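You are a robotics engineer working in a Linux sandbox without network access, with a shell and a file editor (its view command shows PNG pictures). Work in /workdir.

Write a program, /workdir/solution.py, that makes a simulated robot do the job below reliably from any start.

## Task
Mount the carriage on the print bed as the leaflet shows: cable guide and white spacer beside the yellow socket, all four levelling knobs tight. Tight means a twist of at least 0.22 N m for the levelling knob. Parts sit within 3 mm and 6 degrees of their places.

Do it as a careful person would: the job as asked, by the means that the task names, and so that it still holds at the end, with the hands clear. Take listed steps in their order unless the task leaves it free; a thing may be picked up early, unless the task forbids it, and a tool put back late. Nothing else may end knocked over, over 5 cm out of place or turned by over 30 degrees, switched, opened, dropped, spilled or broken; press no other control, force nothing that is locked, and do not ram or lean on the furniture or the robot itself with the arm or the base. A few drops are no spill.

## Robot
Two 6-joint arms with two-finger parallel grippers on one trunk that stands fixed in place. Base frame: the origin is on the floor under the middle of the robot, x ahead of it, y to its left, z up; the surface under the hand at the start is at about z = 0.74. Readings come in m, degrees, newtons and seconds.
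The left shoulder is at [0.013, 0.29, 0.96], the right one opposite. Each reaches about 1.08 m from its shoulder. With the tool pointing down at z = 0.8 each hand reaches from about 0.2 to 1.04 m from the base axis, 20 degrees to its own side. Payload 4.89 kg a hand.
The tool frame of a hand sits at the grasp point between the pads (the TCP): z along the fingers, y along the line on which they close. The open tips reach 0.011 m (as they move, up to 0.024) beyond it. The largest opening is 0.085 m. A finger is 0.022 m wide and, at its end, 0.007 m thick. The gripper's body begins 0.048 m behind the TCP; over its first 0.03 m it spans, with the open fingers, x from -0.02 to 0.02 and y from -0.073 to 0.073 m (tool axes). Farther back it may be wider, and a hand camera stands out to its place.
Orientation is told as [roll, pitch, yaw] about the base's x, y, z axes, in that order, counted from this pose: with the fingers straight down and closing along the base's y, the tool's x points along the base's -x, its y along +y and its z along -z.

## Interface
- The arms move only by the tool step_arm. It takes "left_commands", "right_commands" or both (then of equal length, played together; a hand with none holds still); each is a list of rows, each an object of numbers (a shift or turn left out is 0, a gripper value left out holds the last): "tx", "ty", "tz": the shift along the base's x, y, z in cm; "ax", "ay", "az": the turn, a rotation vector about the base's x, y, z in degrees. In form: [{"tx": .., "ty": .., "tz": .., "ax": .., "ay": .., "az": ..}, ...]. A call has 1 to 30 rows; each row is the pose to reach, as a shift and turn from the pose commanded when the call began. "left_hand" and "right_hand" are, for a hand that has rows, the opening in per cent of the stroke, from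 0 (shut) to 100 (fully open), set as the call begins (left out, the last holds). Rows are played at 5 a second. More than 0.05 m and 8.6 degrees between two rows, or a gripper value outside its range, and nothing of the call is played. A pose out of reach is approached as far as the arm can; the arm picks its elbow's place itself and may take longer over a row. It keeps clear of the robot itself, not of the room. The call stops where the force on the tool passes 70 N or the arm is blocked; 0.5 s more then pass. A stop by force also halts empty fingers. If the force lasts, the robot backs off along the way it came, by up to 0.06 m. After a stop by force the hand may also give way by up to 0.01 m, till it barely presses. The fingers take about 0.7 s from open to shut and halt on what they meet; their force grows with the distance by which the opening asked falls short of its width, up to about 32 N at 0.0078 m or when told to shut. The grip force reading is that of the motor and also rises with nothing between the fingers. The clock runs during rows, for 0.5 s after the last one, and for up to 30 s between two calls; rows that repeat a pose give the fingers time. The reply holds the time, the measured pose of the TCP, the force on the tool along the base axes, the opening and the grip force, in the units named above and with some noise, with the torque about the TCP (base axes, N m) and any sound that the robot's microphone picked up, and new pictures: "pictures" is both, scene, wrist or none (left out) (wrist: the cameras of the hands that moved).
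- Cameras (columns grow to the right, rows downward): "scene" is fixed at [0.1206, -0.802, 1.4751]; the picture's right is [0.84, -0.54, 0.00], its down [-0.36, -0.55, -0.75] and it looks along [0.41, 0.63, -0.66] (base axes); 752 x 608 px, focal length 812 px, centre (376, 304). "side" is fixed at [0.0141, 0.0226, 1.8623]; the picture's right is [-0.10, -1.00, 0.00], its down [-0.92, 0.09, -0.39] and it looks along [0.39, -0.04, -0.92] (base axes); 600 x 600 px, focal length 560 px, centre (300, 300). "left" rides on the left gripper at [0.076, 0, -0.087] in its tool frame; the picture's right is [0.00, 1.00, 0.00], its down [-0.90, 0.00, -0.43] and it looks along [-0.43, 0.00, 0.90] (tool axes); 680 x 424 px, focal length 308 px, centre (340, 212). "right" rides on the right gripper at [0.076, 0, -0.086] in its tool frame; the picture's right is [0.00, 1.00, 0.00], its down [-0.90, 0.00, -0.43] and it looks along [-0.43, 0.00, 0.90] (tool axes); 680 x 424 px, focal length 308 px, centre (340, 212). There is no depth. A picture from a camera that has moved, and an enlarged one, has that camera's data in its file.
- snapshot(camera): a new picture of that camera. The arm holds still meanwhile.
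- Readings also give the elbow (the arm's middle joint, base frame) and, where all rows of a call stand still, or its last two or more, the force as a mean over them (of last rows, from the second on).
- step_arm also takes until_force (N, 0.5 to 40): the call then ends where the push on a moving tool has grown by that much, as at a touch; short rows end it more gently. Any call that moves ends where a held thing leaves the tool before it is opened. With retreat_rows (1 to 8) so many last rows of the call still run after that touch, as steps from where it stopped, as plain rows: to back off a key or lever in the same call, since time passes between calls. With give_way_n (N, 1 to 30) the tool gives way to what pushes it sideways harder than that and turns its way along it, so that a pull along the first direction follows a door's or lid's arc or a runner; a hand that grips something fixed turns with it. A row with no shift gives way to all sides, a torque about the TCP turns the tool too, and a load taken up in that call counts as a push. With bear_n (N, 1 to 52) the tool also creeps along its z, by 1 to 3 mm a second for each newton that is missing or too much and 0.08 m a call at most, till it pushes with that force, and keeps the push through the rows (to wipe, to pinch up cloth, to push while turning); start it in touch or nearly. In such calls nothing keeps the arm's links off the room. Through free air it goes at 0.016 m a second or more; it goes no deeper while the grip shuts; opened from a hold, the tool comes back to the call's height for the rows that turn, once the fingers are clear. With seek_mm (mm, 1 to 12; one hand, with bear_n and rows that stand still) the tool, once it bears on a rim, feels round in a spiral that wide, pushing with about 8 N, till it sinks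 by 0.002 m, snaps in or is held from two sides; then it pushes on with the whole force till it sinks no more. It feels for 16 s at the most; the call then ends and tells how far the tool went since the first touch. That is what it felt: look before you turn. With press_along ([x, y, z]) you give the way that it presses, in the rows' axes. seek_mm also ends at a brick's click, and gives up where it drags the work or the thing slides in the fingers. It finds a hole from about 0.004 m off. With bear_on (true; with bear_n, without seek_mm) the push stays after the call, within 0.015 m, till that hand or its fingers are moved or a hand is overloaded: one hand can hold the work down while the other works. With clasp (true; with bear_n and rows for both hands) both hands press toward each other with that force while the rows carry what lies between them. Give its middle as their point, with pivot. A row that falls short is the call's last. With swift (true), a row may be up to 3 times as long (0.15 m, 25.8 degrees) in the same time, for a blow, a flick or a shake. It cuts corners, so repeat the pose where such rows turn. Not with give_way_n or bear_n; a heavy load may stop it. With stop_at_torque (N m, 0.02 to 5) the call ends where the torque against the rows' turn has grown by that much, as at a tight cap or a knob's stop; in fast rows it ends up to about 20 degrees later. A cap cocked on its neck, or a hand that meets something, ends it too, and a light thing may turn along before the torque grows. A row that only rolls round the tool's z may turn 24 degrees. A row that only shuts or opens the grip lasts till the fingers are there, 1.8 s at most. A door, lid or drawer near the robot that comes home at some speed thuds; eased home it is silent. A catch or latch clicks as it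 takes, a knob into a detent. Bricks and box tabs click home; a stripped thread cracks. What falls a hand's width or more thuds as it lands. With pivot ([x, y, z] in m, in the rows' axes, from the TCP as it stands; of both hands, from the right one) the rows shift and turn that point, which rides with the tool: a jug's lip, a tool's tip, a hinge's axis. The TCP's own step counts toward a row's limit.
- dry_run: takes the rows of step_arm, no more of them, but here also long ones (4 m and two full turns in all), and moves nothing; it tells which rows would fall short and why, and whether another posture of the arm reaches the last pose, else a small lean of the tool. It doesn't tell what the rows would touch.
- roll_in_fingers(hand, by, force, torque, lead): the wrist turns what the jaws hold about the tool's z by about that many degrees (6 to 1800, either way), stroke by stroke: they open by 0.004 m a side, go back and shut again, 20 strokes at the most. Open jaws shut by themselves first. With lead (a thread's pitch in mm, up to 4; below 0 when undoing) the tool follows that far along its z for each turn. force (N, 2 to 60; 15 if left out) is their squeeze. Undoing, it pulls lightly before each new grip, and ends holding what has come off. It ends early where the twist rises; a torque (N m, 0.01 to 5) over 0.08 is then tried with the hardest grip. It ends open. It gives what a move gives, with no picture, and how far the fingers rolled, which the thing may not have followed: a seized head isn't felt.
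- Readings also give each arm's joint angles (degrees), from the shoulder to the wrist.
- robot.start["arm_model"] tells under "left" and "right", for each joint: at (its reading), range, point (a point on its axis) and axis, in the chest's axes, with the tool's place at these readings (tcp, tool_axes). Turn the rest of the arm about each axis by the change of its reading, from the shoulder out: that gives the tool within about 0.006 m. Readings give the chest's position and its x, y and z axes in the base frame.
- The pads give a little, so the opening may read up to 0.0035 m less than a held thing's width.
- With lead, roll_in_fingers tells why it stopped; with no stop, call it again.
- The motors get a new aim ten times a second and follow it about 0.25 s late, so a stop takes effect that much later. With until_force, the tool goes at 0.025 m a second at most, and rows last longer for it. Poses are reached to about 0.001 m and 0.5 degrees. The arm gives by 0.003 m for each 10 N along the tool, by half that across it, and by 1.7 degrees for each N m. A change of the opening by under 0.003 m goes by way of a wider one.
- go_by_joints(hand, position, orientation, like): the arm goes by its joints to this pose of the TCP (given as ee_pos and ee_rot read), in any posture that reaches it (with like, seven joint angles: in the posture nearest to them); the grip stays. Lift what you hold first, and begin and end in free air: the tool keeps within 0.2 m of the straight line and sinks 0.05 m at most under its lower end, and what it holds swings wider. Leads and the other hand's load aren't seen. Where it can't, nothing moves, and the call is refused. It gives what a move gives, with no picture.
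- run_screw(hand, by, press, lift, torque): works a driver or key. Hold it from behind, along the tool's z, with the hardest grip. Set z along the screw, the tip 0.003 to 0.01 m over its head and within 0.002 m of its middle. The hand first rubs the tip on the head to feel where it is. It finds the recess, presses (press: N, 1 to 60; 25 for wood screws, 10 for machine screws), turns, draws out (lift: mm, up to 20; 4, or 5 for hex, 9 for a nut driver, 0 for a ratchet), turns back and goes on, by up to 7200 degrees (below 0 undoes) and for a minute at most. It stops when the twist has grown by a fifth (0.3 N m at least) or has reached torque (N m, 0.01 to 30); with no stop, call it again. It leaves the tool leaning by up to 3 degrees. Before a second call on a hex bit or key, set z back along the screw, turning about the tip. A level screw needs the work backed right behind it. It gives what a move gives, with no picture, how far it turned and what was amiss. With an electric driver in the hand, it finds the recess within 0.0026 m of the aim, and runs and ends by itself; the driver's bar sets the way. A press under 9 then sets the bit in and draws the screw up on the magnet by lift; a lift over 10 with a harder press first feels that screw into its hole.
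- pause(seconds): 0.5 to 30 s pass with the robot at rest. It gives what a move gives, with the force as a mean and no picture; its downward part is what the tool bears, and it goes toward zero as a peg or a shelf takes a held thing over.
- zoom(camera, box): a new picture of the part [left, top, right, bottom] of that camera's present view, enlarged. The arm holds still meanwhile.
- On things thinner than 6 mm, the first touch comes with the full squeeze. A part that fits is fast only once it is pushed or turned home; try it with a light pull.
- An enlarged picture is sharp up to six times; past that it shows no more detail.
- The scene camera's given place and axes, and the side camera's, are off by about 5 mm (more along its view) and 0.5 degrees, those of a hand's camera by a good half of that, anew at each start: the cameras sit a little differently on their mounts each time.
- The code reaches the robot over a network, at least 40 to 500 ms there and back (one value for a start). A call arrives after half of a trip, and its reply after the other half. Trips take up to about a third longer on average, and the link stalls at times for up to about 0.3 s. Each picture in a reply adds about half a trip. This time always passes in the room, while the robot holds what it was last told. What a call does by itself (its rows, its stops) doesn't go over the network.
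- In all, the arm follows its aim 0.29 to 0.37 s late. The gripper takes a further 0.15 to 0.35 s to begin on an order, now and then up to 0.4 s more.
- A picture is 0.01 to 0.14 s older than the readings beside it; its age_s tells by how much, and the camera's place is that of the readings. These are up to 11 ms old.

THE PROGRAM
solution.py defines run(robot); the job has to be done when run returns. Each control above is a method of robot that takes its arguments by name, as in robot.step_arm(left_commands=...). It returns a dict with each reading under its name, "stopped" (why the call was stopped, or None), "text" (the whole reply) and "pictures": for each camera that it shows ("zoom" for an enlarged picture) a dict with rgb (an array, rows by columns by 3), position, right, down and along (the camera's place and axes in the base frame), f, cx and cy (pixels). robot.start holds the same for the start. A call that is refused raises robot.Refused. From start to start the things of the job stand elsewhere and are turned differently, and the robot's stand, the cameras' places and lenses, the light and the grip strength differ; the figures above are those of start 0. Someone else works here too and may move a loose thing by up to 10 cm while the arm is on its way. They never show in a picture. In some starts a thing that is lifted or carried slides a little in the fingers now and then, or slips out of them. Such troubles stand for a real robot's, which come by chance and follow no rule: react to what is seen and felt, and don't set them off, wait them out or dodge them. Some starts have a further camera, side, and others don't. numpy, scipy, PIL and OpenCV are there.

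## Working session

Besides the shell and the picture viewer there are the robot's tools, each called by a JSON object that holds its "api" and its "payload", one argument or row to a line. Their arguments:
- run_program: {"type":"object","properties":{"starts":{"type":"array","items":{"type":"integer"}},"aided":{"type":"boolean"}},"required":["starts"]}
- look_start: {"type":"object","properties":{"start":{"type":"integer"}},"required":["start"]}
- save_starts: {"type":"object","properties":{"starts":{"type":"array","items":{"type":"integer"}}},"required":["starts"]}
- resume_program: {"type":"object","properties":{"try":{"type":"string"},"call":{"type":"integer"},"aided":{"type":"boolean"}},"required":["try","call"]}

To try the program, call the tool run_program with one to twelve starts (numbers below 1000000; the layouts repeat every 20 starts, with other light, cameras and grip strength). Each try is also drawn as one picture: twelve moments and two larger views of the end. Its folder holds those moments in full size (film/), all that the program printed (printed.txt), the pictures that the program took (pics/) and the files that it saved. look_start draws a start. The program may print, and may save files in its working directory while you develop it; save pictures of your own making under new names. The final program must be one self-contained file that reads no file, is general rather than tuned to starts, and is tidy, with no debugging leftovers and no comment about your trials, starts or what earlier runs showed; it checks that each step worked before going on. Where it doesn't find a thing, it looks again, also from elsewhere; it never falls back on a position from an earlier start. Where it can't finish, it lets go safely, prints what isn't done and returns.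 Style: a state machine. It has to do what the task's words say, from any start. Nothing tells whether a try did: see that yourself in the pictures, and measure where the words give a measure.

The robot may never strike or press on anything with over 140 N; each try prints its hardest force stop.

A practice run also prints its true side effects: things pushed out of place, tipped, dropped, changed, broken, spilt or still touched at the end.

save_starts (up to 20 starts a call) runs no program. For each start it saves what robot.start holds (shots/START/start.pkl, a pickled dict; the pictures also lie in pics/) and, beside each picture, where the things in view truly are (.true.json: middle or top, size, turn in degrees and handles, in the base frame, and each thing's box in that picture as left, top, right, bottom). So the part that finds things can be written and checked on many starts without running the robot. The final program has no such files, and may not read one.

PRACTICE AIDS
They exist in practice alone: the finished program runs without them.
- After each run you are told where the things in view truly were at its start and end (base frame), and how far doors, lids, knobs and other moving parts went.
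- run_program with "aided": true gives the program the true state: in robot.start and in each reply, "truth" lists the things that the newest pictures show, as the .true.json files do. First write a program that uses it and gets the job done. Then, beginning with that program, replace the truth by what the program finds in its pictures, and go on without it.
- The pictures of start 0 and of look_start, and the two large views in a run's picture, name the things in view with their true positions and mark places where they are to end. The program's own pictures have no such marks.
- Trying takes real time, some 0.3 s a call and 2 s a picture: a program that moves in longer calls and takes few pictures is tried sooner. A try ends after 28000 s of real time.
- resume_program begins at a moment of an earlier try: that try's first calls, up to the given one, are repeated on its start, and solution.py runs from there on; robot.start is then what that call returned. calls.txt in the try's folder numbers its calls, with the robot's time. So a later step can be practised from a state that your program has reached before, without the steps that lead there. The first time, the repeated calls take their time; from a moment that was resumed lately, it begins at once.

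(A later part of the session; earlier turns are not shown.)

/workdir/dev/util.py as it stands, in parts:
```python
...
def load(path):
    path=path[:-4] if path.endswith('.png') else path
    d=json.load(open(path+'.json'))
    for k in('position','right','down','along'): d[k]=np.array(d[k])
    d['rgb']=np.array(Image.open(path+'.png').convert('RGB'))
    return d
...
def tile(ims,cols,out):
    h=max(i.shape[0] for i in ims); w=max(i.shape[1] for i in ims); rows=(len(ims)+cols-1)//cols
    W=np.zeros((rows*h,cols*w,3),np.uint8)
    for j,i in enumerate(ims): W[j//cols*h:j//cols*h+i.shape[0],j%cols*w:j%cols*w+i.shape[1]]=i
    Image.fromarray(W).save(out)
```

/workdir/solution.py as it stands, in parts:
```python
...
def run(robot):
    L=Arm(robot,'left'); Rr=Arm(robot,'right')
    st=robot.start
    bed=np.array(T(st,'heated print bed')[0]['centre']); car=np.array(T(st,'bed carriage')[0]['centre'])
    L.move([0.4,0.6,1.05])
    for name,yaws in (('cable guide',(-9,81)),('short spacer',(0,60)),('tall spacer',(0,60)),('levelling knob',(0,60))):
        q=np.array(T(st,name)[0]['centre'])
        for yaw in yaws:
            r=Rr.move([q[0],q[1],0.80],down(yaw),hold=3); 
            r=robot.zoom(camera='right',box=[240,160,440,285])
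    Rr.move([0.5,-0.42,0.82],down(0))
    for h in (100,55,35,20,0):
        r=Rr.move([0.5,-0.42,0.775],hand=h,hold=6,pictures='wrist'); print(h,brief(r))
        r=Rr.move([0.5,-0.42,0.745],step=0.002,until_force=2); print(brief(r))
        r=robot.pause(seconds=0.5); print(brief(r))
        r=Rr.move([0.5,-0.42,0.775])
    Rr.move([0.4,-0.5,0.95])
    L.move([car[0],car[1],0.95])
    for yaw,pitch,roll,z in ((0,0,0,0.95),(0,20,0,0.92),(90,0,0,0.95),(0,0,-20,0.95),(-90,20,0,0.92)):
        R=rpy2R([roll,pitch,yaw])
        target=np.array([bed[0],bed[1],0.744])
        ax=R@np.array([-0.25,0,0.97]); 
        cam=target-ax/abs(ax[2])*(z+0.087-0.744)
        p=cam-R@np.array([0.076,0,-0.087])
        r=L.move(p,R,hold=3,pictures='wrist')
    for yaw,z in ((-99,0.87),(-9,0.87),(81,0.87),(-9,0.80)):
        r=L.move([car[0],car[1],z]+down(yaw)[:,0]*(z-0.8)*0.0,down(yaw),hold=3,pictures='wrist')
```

View /tmp/m.png

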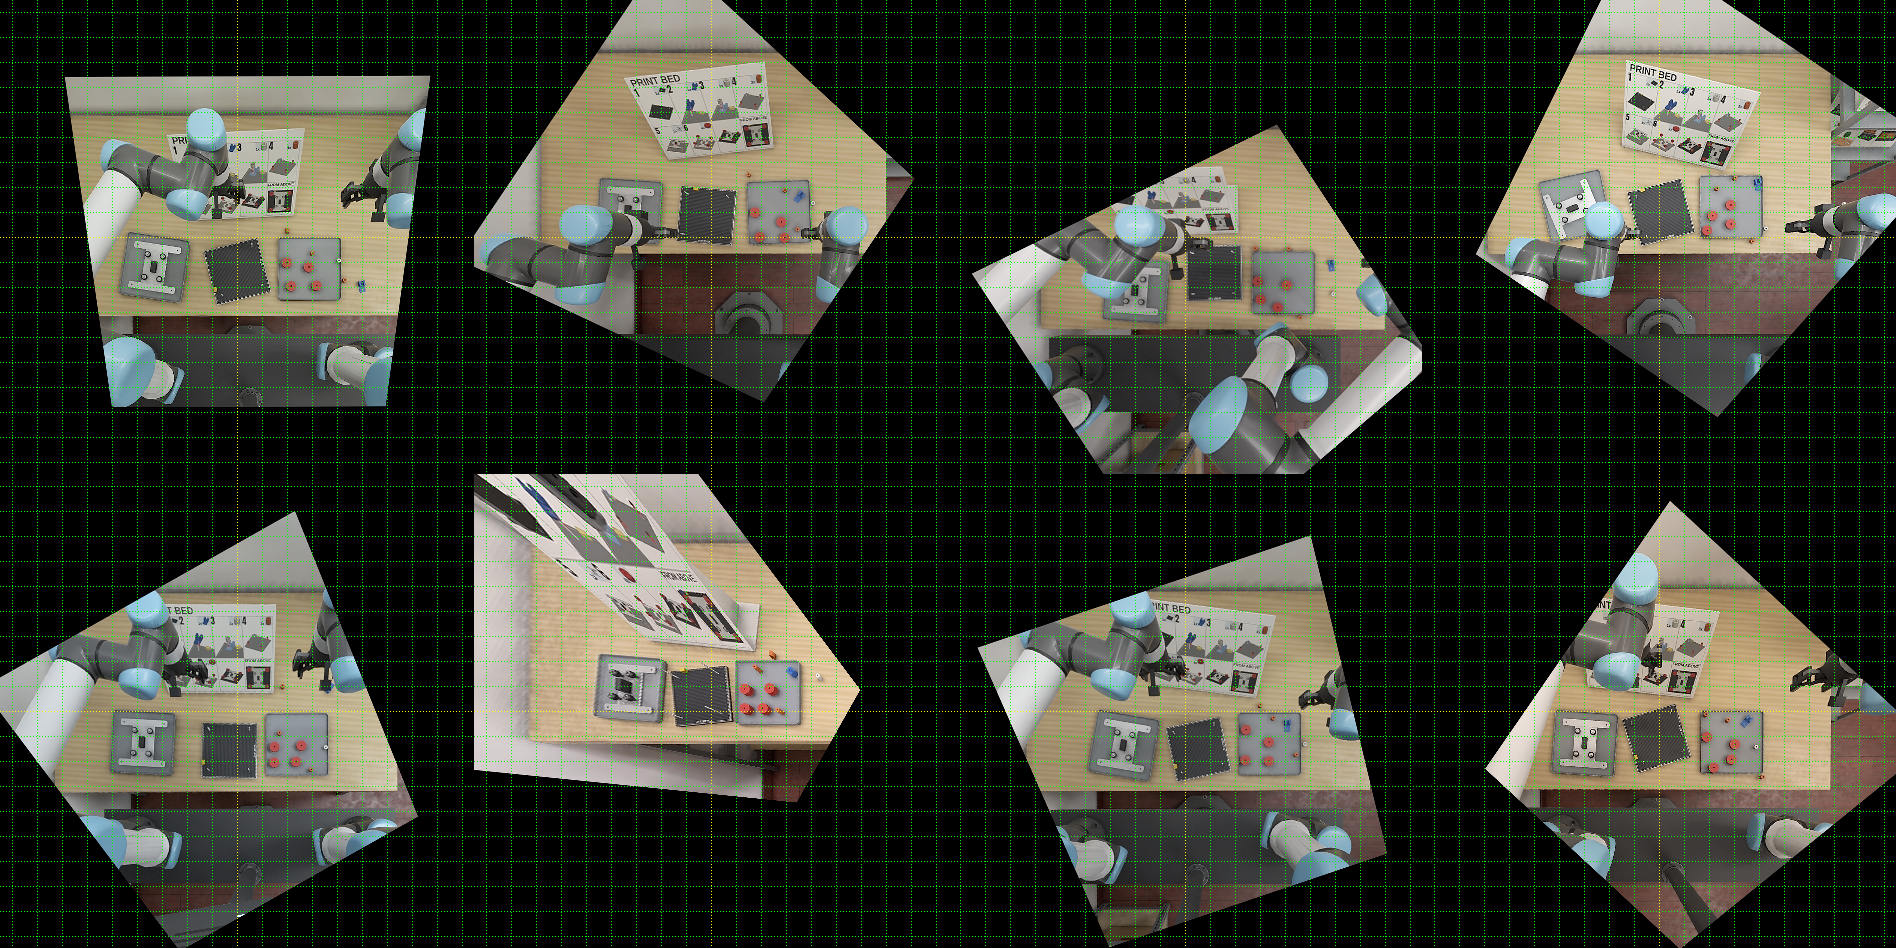

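View /tmp/m2.png

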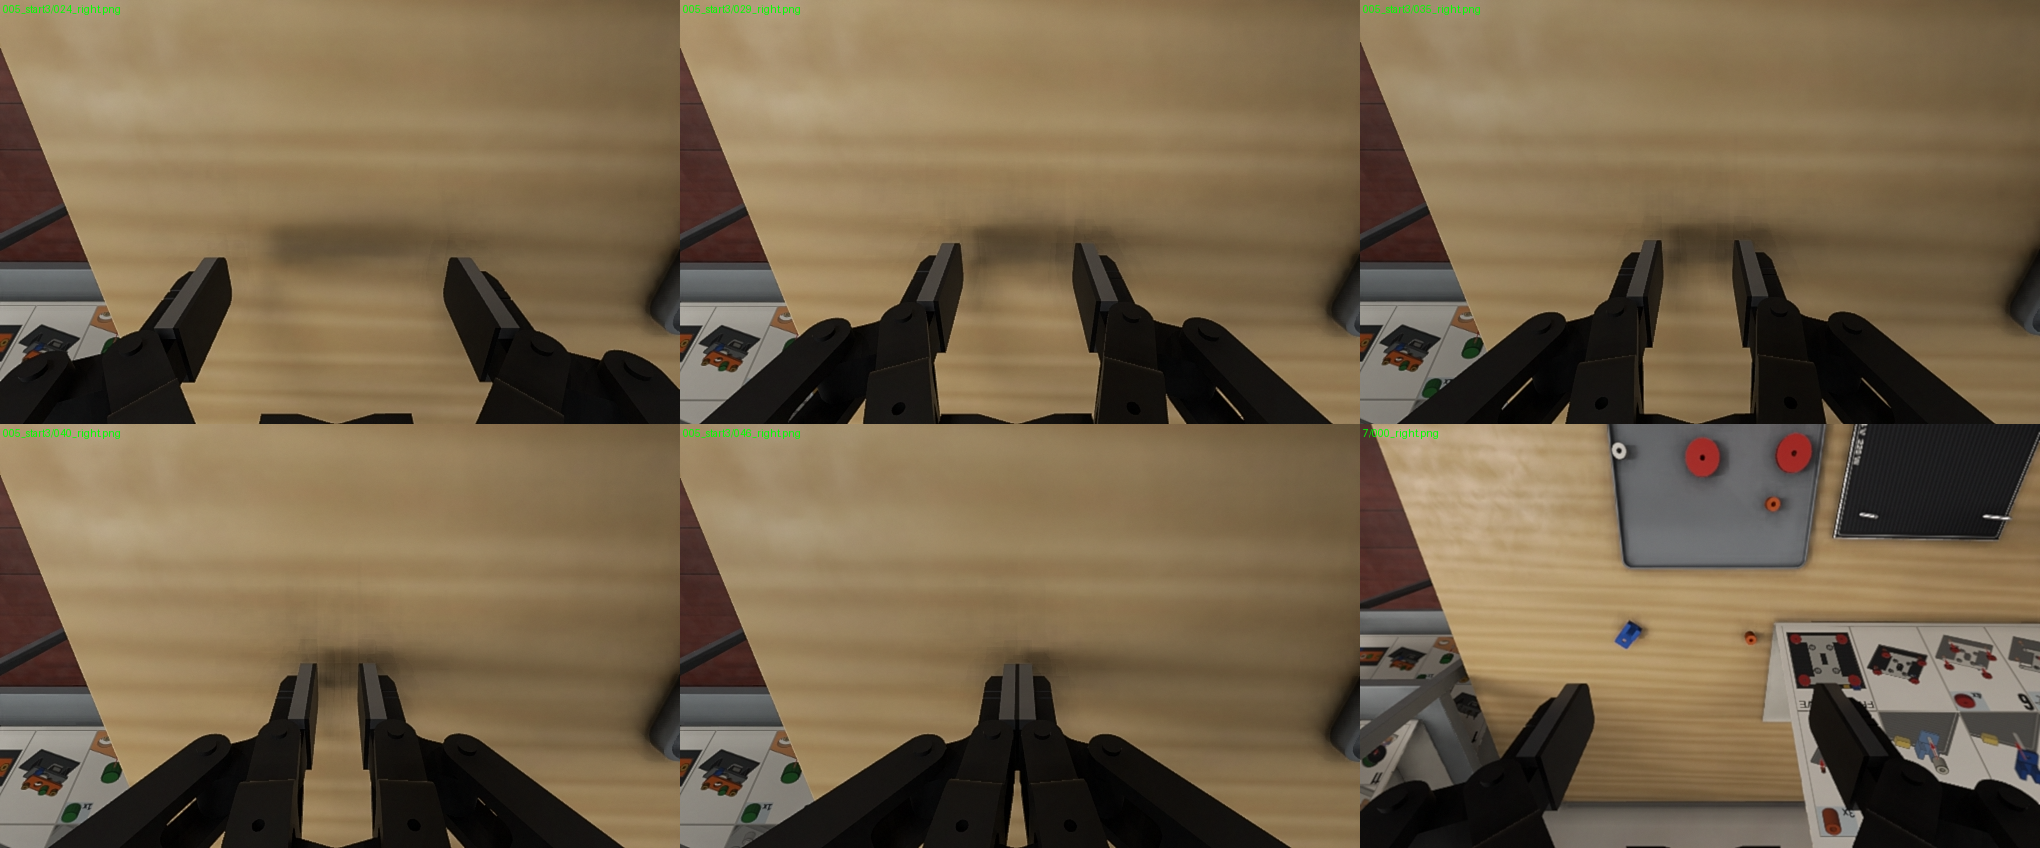

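```bash
cd /workdir; cat > dev/core0.py <<'E'
import cv2
import numpy as np
from scipy.ndimage import map_coordinates
from scipy.optimize import least_squares
from scipy.spatial.transform import Rotation

MM = 0.001
UP = np.array([0.0, 0.0, 1.0])
TOOL_DOWN = np.diag([-1.0, 1.0, -1.0])
CAMERA_PLACE = np.array([0.0763, 0.0, -0.087])
CAMERA_AXES = np.array([[0.0, -0.903, -0.430], [1.0, 0.0, 0.0], [0.0, -0.430, 0.903]])
FRAME = np.array([680.0, 424.0])
FOCAL = 307.9
BED_LINE = 0.1053

def turn(yaw, pitch=0.0, roll=0.0):
    return Rotation.from_euler("xyz", [roll, pitch, yaw], degrees=True).as_matrix()
def wrap(angle, period=360.0):
    return (angle + period / 2) % period - period / 2
def reach(width):
    return float(np.interp(width, [0.017, 0.030, 0.047, 0.065, 0.085], [0.0242, 0.0235, 0.0212, 0.0172, 0.0108]))

class View:
    def __init__(self, picture, mount):
        self.rgb = np.asarray(picture["rgb"], np.float32)
        self.f = picture["f"]
        self.centre = np.array([picture["cx"], picture["cy"]])
        self.told_place = np.asarray(picture["position"], float)
        self.told_axes = np.column_stack([picture[k] for k in ("right", "down", "along")])
        self.remount(mount)
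    def remount(self, mount):
        self.place = self.told_place + self.told_axes @ mount[:3]
        self.axes = self.told_axes @ Rotation.from_rotvec(mount[3:], degrees=True).as_matrix()
    def project(self, points):
        q = (points - self.place) @ self.axes
        return q[..., :2] / np.maximum(q[..., 2:], 1e-6) * self.f + self.centre
    def read(self, image, pixels):
        return map_coordinates(image, [pixels[..., 1] - 0.5, pixels[..., 0] - 0.5], order=1, cval=np.nan)

def bed_outline(pose):
    t = np.linspace(-0.097, 0.097, 60)
    P=[];N=[]
    for k in range(4):
        R=turn(pose[3]+90*k)
        P.append(pose[:3]+BED_LINE*R[:,0]+t[:,None]*R[:,1]); N.append(np.tile(R[:,0],(len(t),1)))
    return np.vstack(P),np.vstack(N)

def trace_line(view, pose, span):
    P,N=bed_outline(pose)
    red=cv2.GaussianBlur(view.rgb[...,0],(0,0),0.7); blue=cv2.GaussianBlur(view.rgb[...,2],(0,0),0.7)
    s=np.arange(-span,span+1e-9,0.0001)
    Q=P[:,None]+s[None,:,None]*N[:,None]
    c=view.read(blue,view.project(Q))
    flank=np.max([view.read(red,view.project(Q+d*N[:,None])) for d in (0.002,-0.002,-0.0042)],0)
    sc=np.nan_to_num(c-flank,nan=-99); c=np.nan_to_num(c)
    j=sc.argmax(1); ok=(sc.max(1)>15)&(j>2)&(j<len(s)-3)
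    w=np.clip(c-0.6*c[np.arange(len(c)),j][:,None],0,None)*(abs(s-s[j][:,None])<0.0015)
    off=(w@s)/np.maximum(w.sum(1),1e-6)
    return np.flatnonzero(ok),view.project(P+N*off[:,None])[ok]
def line_res(view,pose,obs):
    P,N=bed_outline(pose); i,u=obs
    a=view.project(P[i]); d=view.project(P[i]+0.001*np.cross(UP,N[i]))-a; d/=np.linalg.norm(d,axis=1,keepdims=True)
    return ((u-a)[:,0]*d[:,1]-(u-a)[:,1]*d[:,0])*FOCAL/view.f
def fit_bed(view,pose,spans=(0.006,0.003,0.0015)):
    pose=np.array(pose,float)
    for sp in spans:
        obs=trace_line(view,pose,sp)
        f=lambda y:line_res(view,np.array([y[0],y[1],pose[2],y[2]]),obs)
        y=least_squares(f,pose[[0,1,3]],loss='cauchy',f_scale=0.4,x_scale=[MM,MM,0.5]).x
        pose[[0,1,3]]=y
    return pose,len(obs[0]),np.median(abs(f(y)))
def calibrate(views,pose):
    obs=[]
    for v in views:
        p,_,_=fit_bed(v,pose,(0.012,0.006,0.004)); obs.append(trace_line(v,p,0.003))
    x=np.r_[pose,np.zeros(6)]
    def res(x):
        for v in views: v.remount(x[4:])
        return np.concatenate([line_res(v,x[:4],o) for v,o in zip(views,obs)])
    for k in range(2):
        x=least_squares(res,x,loss='cauchy',f_scale=(1.0,0.3)[k],x_scale=[MM]*3+[0.3]+[MM]*3+[0.3]*3).x
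        r=res(x); obs=[trace_line(v,x[:4],0.002) for v in views]
    print('calib',x[:3]*1e3,x[3],x[4:7]*1e3,x[7:],np.median(abs(r)),[len(o[0]) for o in obs])
    return x[:4],x[4:]

class Hand:
    def __init__(self, robot, side):
        self.robot, self.side = robot, side
        self.mount = np.zeros(6)
        self.yaw = 0.0
        self.note(robot.start)
    def note(self, reply):
        self.reply = reply
        self.place = np.array(reply[self.side + "_ee_pos"])
        self.roll, self.pitch, yaw = reply[self.side + "_ee_rot"]
        self.yaw += wrap(yaw - self.yaw)
        self.width = reply[self.side + "_width"]
        odd=[l for l in reply['text'].split('\n') if not l.startswith(('left_','right_','chest','time','left joints','right joints'))]
        if odd: print('   >>',odd)
        return reply
    @property
    def axes(self): return turn(self.yaw, self.pitch, self.roll) @ TOOL_DOWN
    def brief(self):
        r=self.reply;s=self.side
        return r['time'],r[s+'_ee_pos'],r[s+'_ee_rot'],r[s+'_ft_force'],r[s+'_ft_torque'],r[s+'_width'],r[s+'_grasp_force']
    def rows(self, rows, opening=None, **options):
        options[self.side + "_commands"] = [dict(zip(("tx", "ty", "tz", "ax", "ay", "az"), map(float, np.r_[100 * np.asarray(s), t]))) for s, t in rows]
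        if opening is not None:
            options[self.side + "_hand"] = float(np.clip(opening / 0.0855 * 100, 0, 100))
        return self.note(self.robot.step_arm(**options))
    def go(self, place, yaw=None, pitch=0.0, step=0.04, rest=1, **options):
        yaw = self.yaw if yaw is None else yaw
        if abs(yaw - self.yaw) > 165:
            self.go((self.place + place) / 2, (yaw + self.yaw) / 2, pitch, step, 0)
        shift = np.asarray(place) - self.place
        a0 = np.array([self.yaw, self.pitch, self.roll]); da = np.array([yaw, pitch, 0.0]) - a0
        n = int(min(30 - rest, max(1, np.ceil(np.linalg.norm(shift) / step), np.ceil(np.linalg.norm(da) / 8.0))))
        back = turn(*a0).T
        rows = [(shift * k / n, Rotation.from_matrix(turn(*(a0 + da * k / n)) @ back).as_rotvec(degrees=True)) for k in list(range(1, n + 1)) + [n] * rest]
        self.rows(rows, **options)
        self.yaw += 360*round((yaw-self.yaw)/360)
        return self.reply
    def shift(self, shift, dyaw=0.0, step=0.04, rest=1, **options):
        n = int(min(30 - rest, max(1, np.ceil(np.linalg.norm(shift) / step), np.ceil(abs(dyaw)/8))))
        return self.rows([(np.asarray(shift) * k / n, UP * dyaw * k / n) for k in list(range(1, n + 1)) + [n] * rest], **options)
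    def grip(self, opening): return self.rows([(np.zeros(3), np.zeros(3))], opening)
    def look(self, points=None):
        if points is None:
            return View(self.robot.snapshot(camera=self.side)["pictures"][self.side], self.mount)
        q = ((np.asarray(points) - self.place) @ self.axes - CAMERA_PLACE) @ CAMERA_AXES
        u = q[:, :2] / np.maximum(q[:, 2:], 0.01) * FOCAL + FRAME / 2
        lo = np.clip(u.min(0) - 12, 0, FRAME - 40); hi = np.clip(u.max(0) + 12, lo + 40, FRAME)
        return View(self.robot.zoom(camera=self.side, box=[int(v) for v in (*lo, *hi)])["pictures"]["zoom"], self.mount)
def box(c,r,h=0.0): return np.array([[c[0]+a*r,c[1]+b*r,c[2]+z] for a in(-1,1) for b in(-1,1) for z in (0,h)])
def T(r,name): return [t for t in r['truth'] if t['name']==name]
def calib_run(h,bed,sgn):
    views=[]
    for yaw,pitch,dx,dy,z in ((0,20,0.07,-0.12,0.96),(75,10,0.10,0.03,0.95),(0,-15,-0.06,0.08,0.96),(-75,10,0.09,-0.03,0.95),(0,0,0.0,0.0,0.90)):
        h.go([bed[0]+dx,bed[1]+dy*sgn,z],yaw*sgn,pitch,rest=2)
        views.append(h.look(bed_outline(bed)[0]))
    bed,h.mount=calibrate(views,bed)
    return bed
E
cat dev/core0.py > solution.py; cat >> solution.py <<'E'
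np.set_printoptions(precision=4,suppress=True,linewidth=200)
def run(robot):
    L=Hand(robot,'left'); R=Hand(robot,'right'); st=robot.start
    t=T(st,'heated print bed')[0]; bed=np.array([*t['centre'][:2],0.748,t['yaw']])
    L.go([0.32,bed[1]+0.45,1.08])
    bed=calib_run(R,bed,1)
    def stud(k): return bed[:3]+turn(bed[3])@np.array([(-0.08,0.08,0),(0.08,0.08,0),(0.08,-0.08,0),(-0.08,-0.08,0)][k])
    def pick(h,c,foot,yaw,w,tip):
        h.go([c[0],c[1],0.88],yaw,opening=w+0.012,rest=2); h.look(box([c[0],c[1],foot],0.05))
        h.go([c[0],c[1],0.80],yaw,rest=2); h.look(box([c[0],c[1],foot],0.025,0.018))
        h.go([c[0],c[1],foot+tip+reach(w)],yaw,step=0.005,until_force=5); print('down',h.brief())
        h.grip(0); print('shut',h.brief())
        p=h.place.copy()
        h.shift([0,0,0.06]); print('up',h.brief())
        return p
    def put(h,hole,top,yaw,seat,w,r=0.02):
        nonlocal bed
        # hole: the hole's foot relative to the TCP in tool axes
        A=turn(yaw)@TOOL_DOWN
        aim=top+[0,0,0.012]-A@hole
        h.go(aim+[0,0,0.02],yaw); h.go(aim,yaw,rest=2); print('over',aim,h.brief())
        v=h.look(); p,n,e=fit_bed(v,bed); print('bed',(p-bed)*[1e3,1e3,1,1],n,e)
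        v=h.look(box(top+[0,0,0.012],r,0.018)); print('cam tcp',v.told_place-v.told_axes@np.linalg.inv(CAMERA_AXES)@CAMERA_PLACE)
        h.go(aim,yaw,rest=2); print('again',h.brief())
        h.shift([0,0,seat-top[2]-0.012-0.002],step=0.003,until_force=6); print('in',h.brief(),'foot',(h.place+A@hole)[2]-seat)
    # guide
    t=T(st,'cable guide')[0]; c=np.array(t['centre']); foot=t['foot_top_z'][0]; G=turn(t['yaw'])
    hole=np.array([c[0],c[1],foot])+G@[0,-0.0115,0]
    p=pick(R,hole+G@[0,0.024,0],foot,wrap(t['yaw']+90),0.024,0.007)
    put(R,R.axes.T@(hole-p),stud(0)+[0,0,0.035],wrap(bed[3]+90),bed[2],0.024,0.035)
    R.grip(0.029); print('open',R.brief()); R.shift([0,0,0.05],step=0.02); R.look(box(stud(0),0.04))
    parts=T(st,'short spacer')+T(st,'tall spacer')
    for k,t in enumerate(parts):
        c=np.array(t['centre']); c[2]=foot=t['foot_top_z'][0]
        p=pick(R,c,foot,0,0.016,0.004)
        put(R,R.axes.T@(c-p),stud(k)+[0,0,0.035],wrap(bed[3]+90),bed[2]+(0.003 if k==0 else 0),0.016)
        R.grip(0.024); print('open',R.brief()); R.shift([0,0,0.05],step=0.02); R.look(box(stud(k),0.03))
    R.go([bed[0],bed[1],0.95],0); v=R.look(); p,n,e=fit_bed(v,bed); print('bed',(p-bed)*[1e3,1e3,1,1],n,e)
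    R.go([0.35,bed[1]-0.45,1.05])
    L.go([bed[0],bed[1]+0.15,1.0])
    bed=calib_run(L,bed,-1)
    t=T(st,'bed carriage')[0]; c=np.array(t['centre']); c[2]=foot=t['foot_top_z'][0]
    p=pick(L,c,foot,wrap(t['yaw']+90),0.018,0.007); L.look()
    put(L,L.axes.T@(c-p),bed[:3]+[0,0,0.035],wrap(bed[3]+90),bed[2]+0.018,0.018,0.09)
    L.look()
    L.grip(0.03); print('open',L.brief()); L.shift([0,0,0.10],step=0.02); L.look()
    L.go([0.32,bed[1]+0.45,1.08],0)
    R.go([bed[0],bed[1],0.95],0); v=R.look(); p,n,e=fit_bed(v,bed); print('bed',(p-bed)*[1e3,1e3,1,1],n,e); bed=p
    t=T(st,'levelling knob')[3]; c=np.array(t['centre']); c[2]=foot=t['foot_top_z'][0]
    p=pick(R,c,foot,0,0.04,0.003)
    put(R,R.axes.T@(c-p),stud(2)+[0,0,0.035],0,bed[2]+0.022,0.04,0.03)
    R.look(box(stud(2)+[0,0,0.02],0.03,0.02))
    print(R.reply['text'])
    r=robot.roll_in_fingers(hand='right',by=720,force=15,torque=0.3,lead=0.8); R.note(r); print(R.brief())
    R.look(box(stud(2)+[0,0,0.02],0.03,0.02))
    print(T(R.reply,'levelling knob'))
E
```

```text
(no output)
```

{"api": "run_program", "payload": {
  "starts": [0],
  "aided": true
}}

```text
start 0: the program ran to its end; ended at 258 s after 142 calls; force stops 0; side effects: none; picture: runs/006_start0/film.png
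truly, at the start (base frame, m): heated print bed middle [0.417, 0.076, 0.761], turned -89.0 degrees; cable guide middle [0.487, -0.343, 0.751], turned -97.0 degrees; short spacer middle [0.436, -0.369, 0.751], turned -72.0 degrees; tall spacer middle [0.535, -0.167, 0.753], turned -80.0 degrees; tall spacer middle [0.483, -0.278, 0.753], turned -42.0 degrees; tall spacer middle [0.364, -0.367, 0.753], turned 87.0 degrees; bed carriage middle [0.439, 0.365, 0.755], turned -93.0 degrees; levelling knob middle [0.389, -0.159, 0.751], turned -21.0 degrees; levelling knob middle [0.341, -0.219, 0.751], turned -60.0 degrees; levelling knob middle [0.465, -0.188, 0.751], turned 70.0 degrees; levelling knob middle [0.429, -0.261, 0.751], turned -97.0 degrees; print bed leaflet middle [0.69, -0.039, 0.873], turned -94.0 degrees; print bed fittings tray middle [0.424, -0.265, 0.746], turned -97.0 degrees; print bed parts tray middle [0.439, 0.365, 0.746], turned -93.0 degrees
truly, at the end (base frame, m): heated print bed middle [0.417, 0.076, 0.761], turned -89.0 degrees; cable guide middle [0.544, 0.158, 0.752], turned 42.0 degrees; short spacer middle [0.474, 0.153, 0.754], turned -95.0 degrees; tall spacer middle [0.498, -0.003, 0.756], turned -67.0 degrees; tall spacer middle [0.35, -0.029, 0.756], turned 93.0 degrees; tall spacer middle [0.328, 0.148, 0.754], turned 130.0 degrees; bed carriage middle [0.424, 0.072, 0.794], turned -94.0 degrees; levelling knob middle [0.389, -0.161, 0.751], turned -22.0 degrees; levelling knob middle [0.34, -0.221, 0.751], turned -61.0 degrees; levelling knob middle [0.465, -0.191, 0.751], turned 70.0 degrees; levelling knob middle [0.341, -0.004, 0.794], turned -100.0 degrees; print bed fittings tray middle [0.423, -0.267, 0.746],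 turned -97.0 degrees; print bed leaflet middle [0.69, -0.039, 0.873], turned -94.0 degrees; print bed parts tray middle [0.439, 0.365, 0.746], turned -93.0 degrees
0.2602, 0.7695], [0.1, 0.0, 0.1], [0.4, -0.8, 0.4], [0.02, 0.0, 0.02], 0.0395, 31.5)
up (194.9, [0.4287, -0.261, 0.8291], [-0.3, 0.1, 0.1], [0.3, 0.5, 0.1], [-0.01, 0.04, 0.01], 0.0395, 32.1)
over [ 0.341  -0.0058  0.828 ] (198.6, [0.3413, -0.0058, 0.8282], [0.1, 0.1, 0.1], [-0.4, 0.4, -0.5], [-0.01, 0.04, -0.03], 0.0395, 31.5)
bed [-1.9414  1.8571  0.     -0.0175] 148 0.07881193911946169
cam tcp [ 0.3414 -0.0057  0.8276]
again (200.3, [0.3405, -0.0052, 0.8282], [-0.2, -0.4, 0.1], [0.6, -0.3, -0.9], [-0.01, -0.04, -0.01], 0.0395, 31.9)
   >> ["stopped in row 9 (right hand): the force on the tool changed by as much as was asked; the commanded pose now lies on the row's line, as far along as the tool got"]
in (202.6, [0.3409, -0.0046, 0.813], [-0.2, -0.4, 0.1], [-0.1, 0.2, 1.1], [-0.03, -0.03, -0.01], 0.0395, 31.9) foot 0.01004849103255856
time: 202.6
left_ee_pos: [0.3197, 0.5259, 1.08]
left_ee_rot: [0.2, -0.1, 0.0]
left_ft_force: [0.9, -0.5, 0.7]
left_ft_torque: [0.02, -0.03, -0.02]
left_width: 0.0294
left_grasp_force: 0.0
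left_joint angles: [-50.7, -35.4, 0.0, 123.2, 88.0, 90.0, -50.6]
left_elbow: [-0.0939, 0.2253, 1.3048]
right_ee_pos: [0.3409, -0.0046, 0.813]
right_ee_rot: [-0.2, -0.4, 0.1]
right_ft_force: [-0.1, 0.2, 1.1]
right_ft_torque: [-0.03, -0.03, -0.01]
right_width: 0.0395
right_grasp_force: 31.9
right_joint angles: [40.6, 19.1, 0.0, 122.4, 141.7, 90.4, 40.5]
right_elbow: [0.158, -0.3227, 1.3602]
right joints allow a turn about the tool's z of: [130.0, -210.0]
chest position: [0.0002, -0.0001, 0.9601]
chest axes: [[1.0, 0.0, 0.0], [0.0, 1.0, 0.0], [0.0, 0.0, 1.0]]
stopped in row 9 (right hand): the force on the tool changed by as much as was asked; the commanded pose now lies on the row's line, as far along as the tool got
   >> ['fingers rolled: 720.0', 'strokes: 6']
(257.4, [0.3402, -0.0039, 0.8146], [-0.2, -0.2, -0.1], [0.5, 0.4, 0.5], [0.01, -0.01, -0.01], 0.0584, 0.0)
[{'name': 'levelling knob', 'centre': [0.389, -0.161, 0.751], 'size': [0.04, 0.04, 0.015], 'yaw': -22.0, 'tilt': 0, 'foot_top_z': [0.744, 0.759]}, {'name': 'levelling knob', 'centre': [0.34, -0.221, 0.751], 'size': [0.04, 0.04, 0.015], 'yaw': -61.0, 'tilt': 0, 'foot_top_z': [0.744, 0.759]}, {'name': 'levelling knob', 'centre': [0.465, -0.191, 0.751], 'size': [0.04, 0.04, 0.015], 'yaw': 70.0, 'tilt': 0, 'foot_top_z': [0.744, 0.759]}, {'name': 'levelling knob', 'centre': [0.341, -0.004, 0.794], 'size': [0.04, 0.04, 0.015], 'yaw': -100.0, 'tilt': 0, 'foot_top_z': [0.787, 0.802]}]
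```

```bash
cd /workdir; cut -c1-260 runs/006*/printed.txt | sed 's/the force on the tool changed by as much as was asked.*/TOUCH/'; ls runs/006*/pics | grep png | tr '\n' ' '
```

```text
calib [417.3452  73.9583 760.7368] -88.00886410583185 [ -4.6864   3.439  -15.5891] [-0.0315  0.5471 -1.1761] 0.14863544831734993 [112, 151, 101, 173, 154]
down (29.1, [0.4991, -0.345, 0.7749], [0.2, -0.1, -7.1], [-0.9, -0.3, 0.0], [0.01, -0.01, 0.03], 0.0358, 0.0)
shut (30.4, [0.4991, -0.3449, 0.7749], [-0.2, 0.1, -7.1], [-0.4, 0.4, -0.4], [0.01, 0.01, -0.01], 0.0239, 31.3)
up (31.7, [0.4987, -0.3454, 0.8341], [-0.2, 0.1, -7.1], [0.1, 0.1, -0.8], [0.01, -0.03, 0.02], 0.0239, 31.6)
over [0.5182 0.157  0.8387] (36.6, [0.5187, 0.1561, 0.8387], [0.0, 0.1, 2.0], [0.0, 0.3, -0.4], [0.0, -0.01, 0.01], 0.0239, 31.7)
bed [ 1.1534 -0.7437  0.      0.031 ] 80 0.07616144912213815
cam tcp [0.5189 0.1566 0.8383]
again (38.2, [0.518, 0.1569, 0.8389], [0.0, 0.1, 2.0], [0.4, 0.0, -0.4], [0.0, 0.0, 0.03], 0.0239, 31.7)
   >> ["stopped in row 12 (right hand): TOUCH
in (41.2, [0.5176, 0.1567, 0.8136], [0.0, 0.2, 2.0], [0.2, 0.6, 1.0], [-0.02, 0.0, 0.0], 0.0239, 31.8) foot 0.021923265047649854
open (42.6, [0.5175, 0.1567, 0.8136], [0.0, 0.2, 2.0], [-0.1, 0.5, 0.0], [0.01, -0.03, -0.01], 0.0286, 0.1)
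   >> ["stopped in row 7 (right hand): TOUCH
down (52.2, [0.436, -0.3691, 0.7753], [-0.2, 0.3, 0.2], [0.5, 0.2, 1.3], [-0.03, 0.01, -0.02], 0.0279, 0.1)
shut (53.8, [0.436, -0.3691, 0.7753], [-0.1, 0.3, 0.2], [0.6, -0.7, -0.1], [0.04, 0.02, 0.02], 0.0152, 31.5)
up (55.1, [0.437, -0.369, 0.8356], [-0.1, 0.3, 0.2], [0.8, 0.3, 0.6], [-0.01, -0.03, 0.02], 0.0152, 31.4)
over [0.4944 0.1565 0.839 ] (60.1, [0.4951, 0.157, 0.8392], [-0.1, 0.0, 2.1], [0.2, -0.9, 0.7], [0.0, 0.02, -0.02], 0.0152, 31.9)
bed [ 0.2768 -0.3794  0.      0.0229] 93 0.09975684166897845
cam tcp [0.495  0.1571 0.8386]
again (61.8, [0.4944, 0.1562, 0.8393], [-0.1, 0.0, 2.1], [-0.5, 0.5, -0.1], [-0.01, -0.03, 0.03], 0.0152, 32.0)
   >> ["stopped in row 12 (right hand): TOUCH
in (64.7, [0.4943, 0.1566, 0.8141], [-0.1, 0.0, 2.1], [-0.7, 0.6, 1.3], [0.01, 0.01, 0.0], 0.0152, 31.5) foot 0.01906382944327445
open (66.5, [0.4943, 0.1566, 0.8141], [-0.1, 0.0, 1.6], [-0.7, 0.1, -0.2], [0.0, -0.01, -0.01], 0.0239, 0.1)
   >> ["stopped in row 7 (right hand): TOUCH
down (75.1, [0.5348, -0.1667, 0.7754], [0.1, 0.3, -0.2], [0.2, 0.4, 0.1], [0.0, 0.04, 0.02], 0.0279, 0.1)
shut (76.7, [0.5349, -0.1666, 0.7762], [0.1, 0.3, -0.2], [-1.0, 0.4, 2.5], [0.04, 0.02, 0.03], 0.0152, 32.4)
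up (78.0, [0.5342, -0.1672, 0.835], [0.1, 0.3, -0.2], [-0.6, 0.6, 0.1], [0.0, -0.02, 0.01], 0.0152, 31.6)
over [ 0.4998 -0.0028  0.8399] (81.2, [0.5009, -0.0033, 0.8396], [-0.2, 0.0, 1.8], [-0.5, 0.2, -0.4], [-0.02, 0.02, -0.03], 0.0152, 32.0)
bed [-3.446   0.7249  0.      0.0369] 89 0.09241784760915969
cam tcp [ 0.5014 -0.0032  0.8392]
again (82.9, [0.5, -0.0028, 0.8399], [-0.2, 0.0, 2.3], [-0.2, 0.3, 0.2], [0.02, 0.0, -0.04], 0.0152, 31.7)
   >> ["stopped in row 11 (right hand): TOUCH
in (85.7, [0.5004, -0.0026, 0.8145], [-0.2, 0.0, 2.3], [0.6, -0.1, 0.4], [0.04, -0.03, -0.04], 0.0152, 31.6) foot 0.02156489521256222
open (87.0, [0.4999, -0.0031, 0.8145], [0.1, 0.4, 2.3], [-0.4, 0.0, -1.2], [0.03, -0.01, 0.02], 0.024, 0.0)
down (95.3, [0.4829, -0.2784, 0.7713], [-0.2, 0.2, 0.0], [0.0, -0.2, 0.5], [0.01, -0.02, 0.01], 0.0279, 0.1)
shut (96.6, [0.4821, -0.2776, 0.7712], [-0.2, 0.2, 0.0], [-0.7, 0.4, -0.1], [0.02, 0.02, 0.01], 0.016, 31.9)
up (97.9, [0.4831, -0.2782, 0.831], [-0.2, 0.2, 0.0], [0.8, 0.6, 0.5], [0.05, 0.04, 0.01], 0.016, 31.7)
over [ 0.3392 -0.0085  0.8349] (101.7, [0.3398, -0.008, 0.8352], [-0.3, -0.3, 2.0], [-0.3, -0.7, 0.2], [0.01, 0.01, 0.01], 0.016, 31.7)
bed [-2.7326 -1.4026  0.      0.0155] 103 0.07072416606115388
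cam tcp [ 0.3399 -0.008   0.8344]
again (103.4, [0.3395, -0.0089, 0.8351], [0.1, 0.1, 2.0], [-0.1, 0.4, 0.2], [0.01, -0.01, 0.01], 0.016, 31.7)
   >> ["stopped in row 11 (right hand): TOUCH
in (106.2, [0.34, -0.009, 0.8098], [0.1, 0.1, 2.0], [-0.2, -0.3, 0.5], [-0.02, -0.04, -0.03], 0.016, 31.9) foot 0.02186525308816989
open (107.6, [0.34, -0.009, 0.8099], [0.0, 0.1, 2.0], [0.7, 0.2, 0.4], [0.0, 0.04, -0.01], 0.0241, 0.0)
   >> ["stopped in row 7 (right hand): TOUCH
down (116.3, [0.3639, -0.3677, 0.7755], [0.0, 0.0, -0.2], [0.3, 0.3, 0.9], [-0.01, -0.01, 0.02], 0.028, 0.1)
shut (117.6, [0.3638, -0.368, 0.7765], [-0.1, 0.0, -0.2], [-0.1, -1.0, 2.1], [-0.05, -0.01, 0.0], 0.016, 31.7)
up (118.9, [0.364, -0.3676, 0.8356], [0.0, 0.0, -0.2], [-0.1, 0.7, -0.3], [0.01, 0.03, -0.01], 0.016, 31.7)
over [0.3345 0.1501 0.8402] (123.9, [0.3346, 0.1496, 0.8409], [0.1, -0.2, 2.3], [0.5, 0.4, -0.5], [0.0, -0.02, -0.01], 0.016, 31.8)
bed [1.3675 3.4291 0.     0.0285] 87 0.0846847890948196
cam tcp [0.3347 0.1496 0.8401]
again (125.5, [0.3351, 0.1502, 0.8396], [-0.2, 0.0, 1.9], [-1.4, -0.7, 0.2], [0.0, -0.01, -0.01], 0.016, 32.2)
   >> ["stopped in row 11 (right hand): TOUCH
in (128.4, [0.3338, 0.1495, 0.8151], [-0.2, 0.0, 1.9], [0.2, 0.5, 0.8], [0.04, -0.05, 0.01], 0.016, 30.9) foot 0.021863176359195324
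open (129.7, [0.3338, 0.1495, 0.8151], [-0.2, 0.0, 1.9], [-0.6, 0.0, 0.0], [0.02, -0.01, 0.02], 0.0236, 0.5)
bed [1.3901 0.2006 0.     0.0329] 144 0.17631409015661864
calib [417.5294  76.539  755.4479] -90.29119061934354 [-4.8137 -3.0941 -1.1917] [-0.5108  0.478   1.1126] 0.3039806548937983 [178, 148, 211, 133, 181]
down (163.2, [0.4402, 0.3653, 0.7748], [0.3, -0.1, -3.1], [0.0, 1.0, -0.8], [-0.04, 0.02, 0.0], 0.03, 0.1)
shut (164.5, [0.4403, 0.3654, 0.7748], [0.2, -0.2, -3.1], [0.8, 0.1, -0.7], [-0.05, -0.15, 0.0], 0.02, 31.9)
up (165.8, [0.4401, 0.3661, 0.835], [0.3, -0.1, -3.1], [0.5, 0.8, -3.2], [0.0, -0.03, 0.0], 0.02, 31.9)
over [0.4189 0.0772 0.8332] (169.8, [0.4195, 0.0771, 0.8328], [-0.1, 0.1, -0.3], [-0.7, 0.4, -2.3], [-0.02, 0.0, -0.01], 0.02, 32.2)
bed [-1.6205  0.1342  0.     -0.2328] 73 0.03449454589725988
cam tcp [0.4192 0.0768 0.8326]
again (171.5, [0.4186, 0.0773, 0.8336], [-0.1, 0.1, -0.3], [0.1, -0.2, -2.0], [-0.01, 0.02, 0.01], 0.02, 31.6)
   >> ["stopped in row 8 (left hand): TOUCH
in (173.7, [0.4187, 0.0776, 0.8181], [0.4, -0.7, -0.4], [-0.1, -0.2, -1.5], [0.06, -0.13, 0.01], 0.02, 31.8) foot 0.01385727658506608
open (175.1, [0.4188, 0.0774, 0.8177], [0.1, 0.0, -0.4], [-0.1, -1.5, -0.3], [0.01, -0.01, 0.01], 0.0294, 0.0)
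bed [ 0.7635 -0.2589  0.      2.3124] 156 0.120252677103731
down (191.6, [0.4289, -0.2602, 0.7695], [0.1, 0.0, 0.1], [0.3, -1.1, 1.5], [-0.01, 0.03, 0.01], 0.052, 0.0)
shut (193.6, [0.4289, -0.2602, 0.7695], [0.1, 0.0, 0.1], [0.4, -0.8, 0.4], [0.02, 0.0, 0.02], 0.0395, 31.5)
up (194.9, [0.4287, -0.261, 0.8291], [-0.3, 0.1, 0.1], [0.3, 0.5, 0.1], [-0.01, 0.04, 0.01], 0.0395, 32.1)
over [ 0.341  -0.0058  0.828 ] (198.6, [0.3413, -0.0058, 0.8282], [0.1, 0.1, 0.1], [-0.4, 0.4, -0.5], [-0.01, 0.04, -0.03], 0.0395, 31.5)
bed [-1.9414  1.8571  0.     -0.0175] 148 0.07881193911946169
cam tcp [ 0.3414 -0.0057  0.8276]
again (200.3, [0.3405, -0.0052, 0.8282], [-0.2, -0.4, 0.1], [0.6, -0.3, -0.9], [-0.01, -0.04, -0.01], 0.0395, 31.9)
   >> ["stopped in row 9 (right hand): TOUCH
in (202.6, [0.3409, -0.0046, 0.813], [-0.2, -0.4, 0.1], [-0.1, 0.2, 1.1], [-0.03, -0.03, -0.01], 0.0395, 31.9) foot 0.01004849103255856
time: 202.6
left_ee_pos: [0.3197, 0.5259, 1.08]
left_ee_rot: [0.2, -0.1, 0.0]
left_ft_force: [0.9, -0.5, 0.7]
left_ft_torque: [0.02, -0.03, -0.02]
left_width: 0.0294
left_grasp_force: 0.0
left_joint angles: [-50.7, -35.4, 0.0, 123.2, 88.0, 90.0, -50.6]
left_elbow: [-0.0939, 0.2253, 1.3048]
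right_ee_pos: [0.3409, -0.0046, 0.813]
right_ee_rot: [-0.2, -0.4, 0.1]
right_ft_force: [-0.1, 0.2, 1.1]
right_ft_torque: [-0.03, -0.03, -0.01]
right_width: 0.0395
right_grasp_force: 31.9
right_joint angles: [40.6, 19.1, 0.0, 122.4, 141.7, 90.4, 40.5]
right_elbow: [0.158, -0.3227, 1.3602]
right joints allow a turn about the tool's z of: [130.0, -210.0]
chest position: [0.0002, -0.0001, 0.9601]
chest axes: [[1.0, 0.0, 0.0], [0.0, 1.0, 0.0], [0.0, 0.0, 1.0]]
stopped in row 9 (right hand): TOUCH
   >> ['fingers rolled: 720.0', 'strokes: 6']
(257.4, [0.3402, -0.0039, 0.8146], [-0.2, -0.2, -0.1], [0.5, 0.4, 0.5], [0.01, -0.01, -0.01], 0.0584, 0.0)
[{'name': 'levelling knob', 'centre': [0.389, -0.161, 0.751], 'size': [0.04, 0.04, 0.015], 'yaw': -22.0, 'tilt': 0, 'foot_top_z': [0.744, 0.759]}, {'name': 'levelling knob', 'centre': [0.34, -0.221, 0.751], 'size': [0.04, 0.04, 0.015], 'yaw': -61.0, 'tilt': 0,
000_left.png 000_right.png 000_scene.png 000_side.png 004_zoom.png 006_zoom.png 009_zoom.png 011_zoom.png 014_zoom.png 016_zoom.png 019_zoom.png 026_right.png 027_zoom.png 033_zoom.png 036_zoom.png 038_zoom.png 046_right.png 047_zoom.png 053_zoom.png 055_zoom.png 058_zoom.png 065_right.png 066_zoom.png 072_zoom.png 075_zoom.png 077_zoom.png 085_right.png 086_zoom.png 092_zoom.png 094_zoom.png 097_zoom.png 104_right.png 105_zoom.png 111_zoom.png 113_right.png 118_zoom.png 121_zoom.png 123_zoom.png 125_zoom.png 128_zoom.png 130_zoom.png 132_zoom.png 137_left.png 140_left.png 141_zoom.png 145_left.png 148_left.png 152_right.png 154_zoom.png 156_zoom.png 163_right.png 164_zoom.png 167_zoom.png 170_zoom.png 
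```

```bash
cd /workdir; cat > /tmp/a.py <<'E'
import sys; sys.path.insert(0,'dev')
from util import *; from core0 import *
D='runs/006_start0/pics/'
bed=np.array([0.417,0.076,0.748,-89])
ims=[]
for n in (4,6,9,11,14,118):
    v=View(load(D+f'{n:03d}_zoom'),np.zeros(6))
    p,_,_=fit_bed(v,bed,(0.012,0.006,0.004)); o=trace_line(v,p,0.003); print(p,v.f)
    im=v.rgb.astype(np.uint8).copy()
    for u in o[1]: im[int(u[1]),int(u[0])]=(255,0,0); cv2.circle(im,(int(u[0]),int(u[1])),1,(255,0,0))
    ims.append(im)
tile(ims,3,'/tmp/m.png')
E
python3 /tmp/a.py
```

```text
[  0.4166   0.0735   0.748  -89.3495] 553.2
[  0.4145   0.0765   0.748  -89.2695] 487.1
[  0.4226   0.0829   0.748  -89.2472] 590.7
[  0.4201   0.0767   0.748  -89.2849] 483.5
[  0.4163   0.0755   0.748  -89.3194] 453.3
[  0.422    0.0756   0.748  -89.3984] 526.4
```

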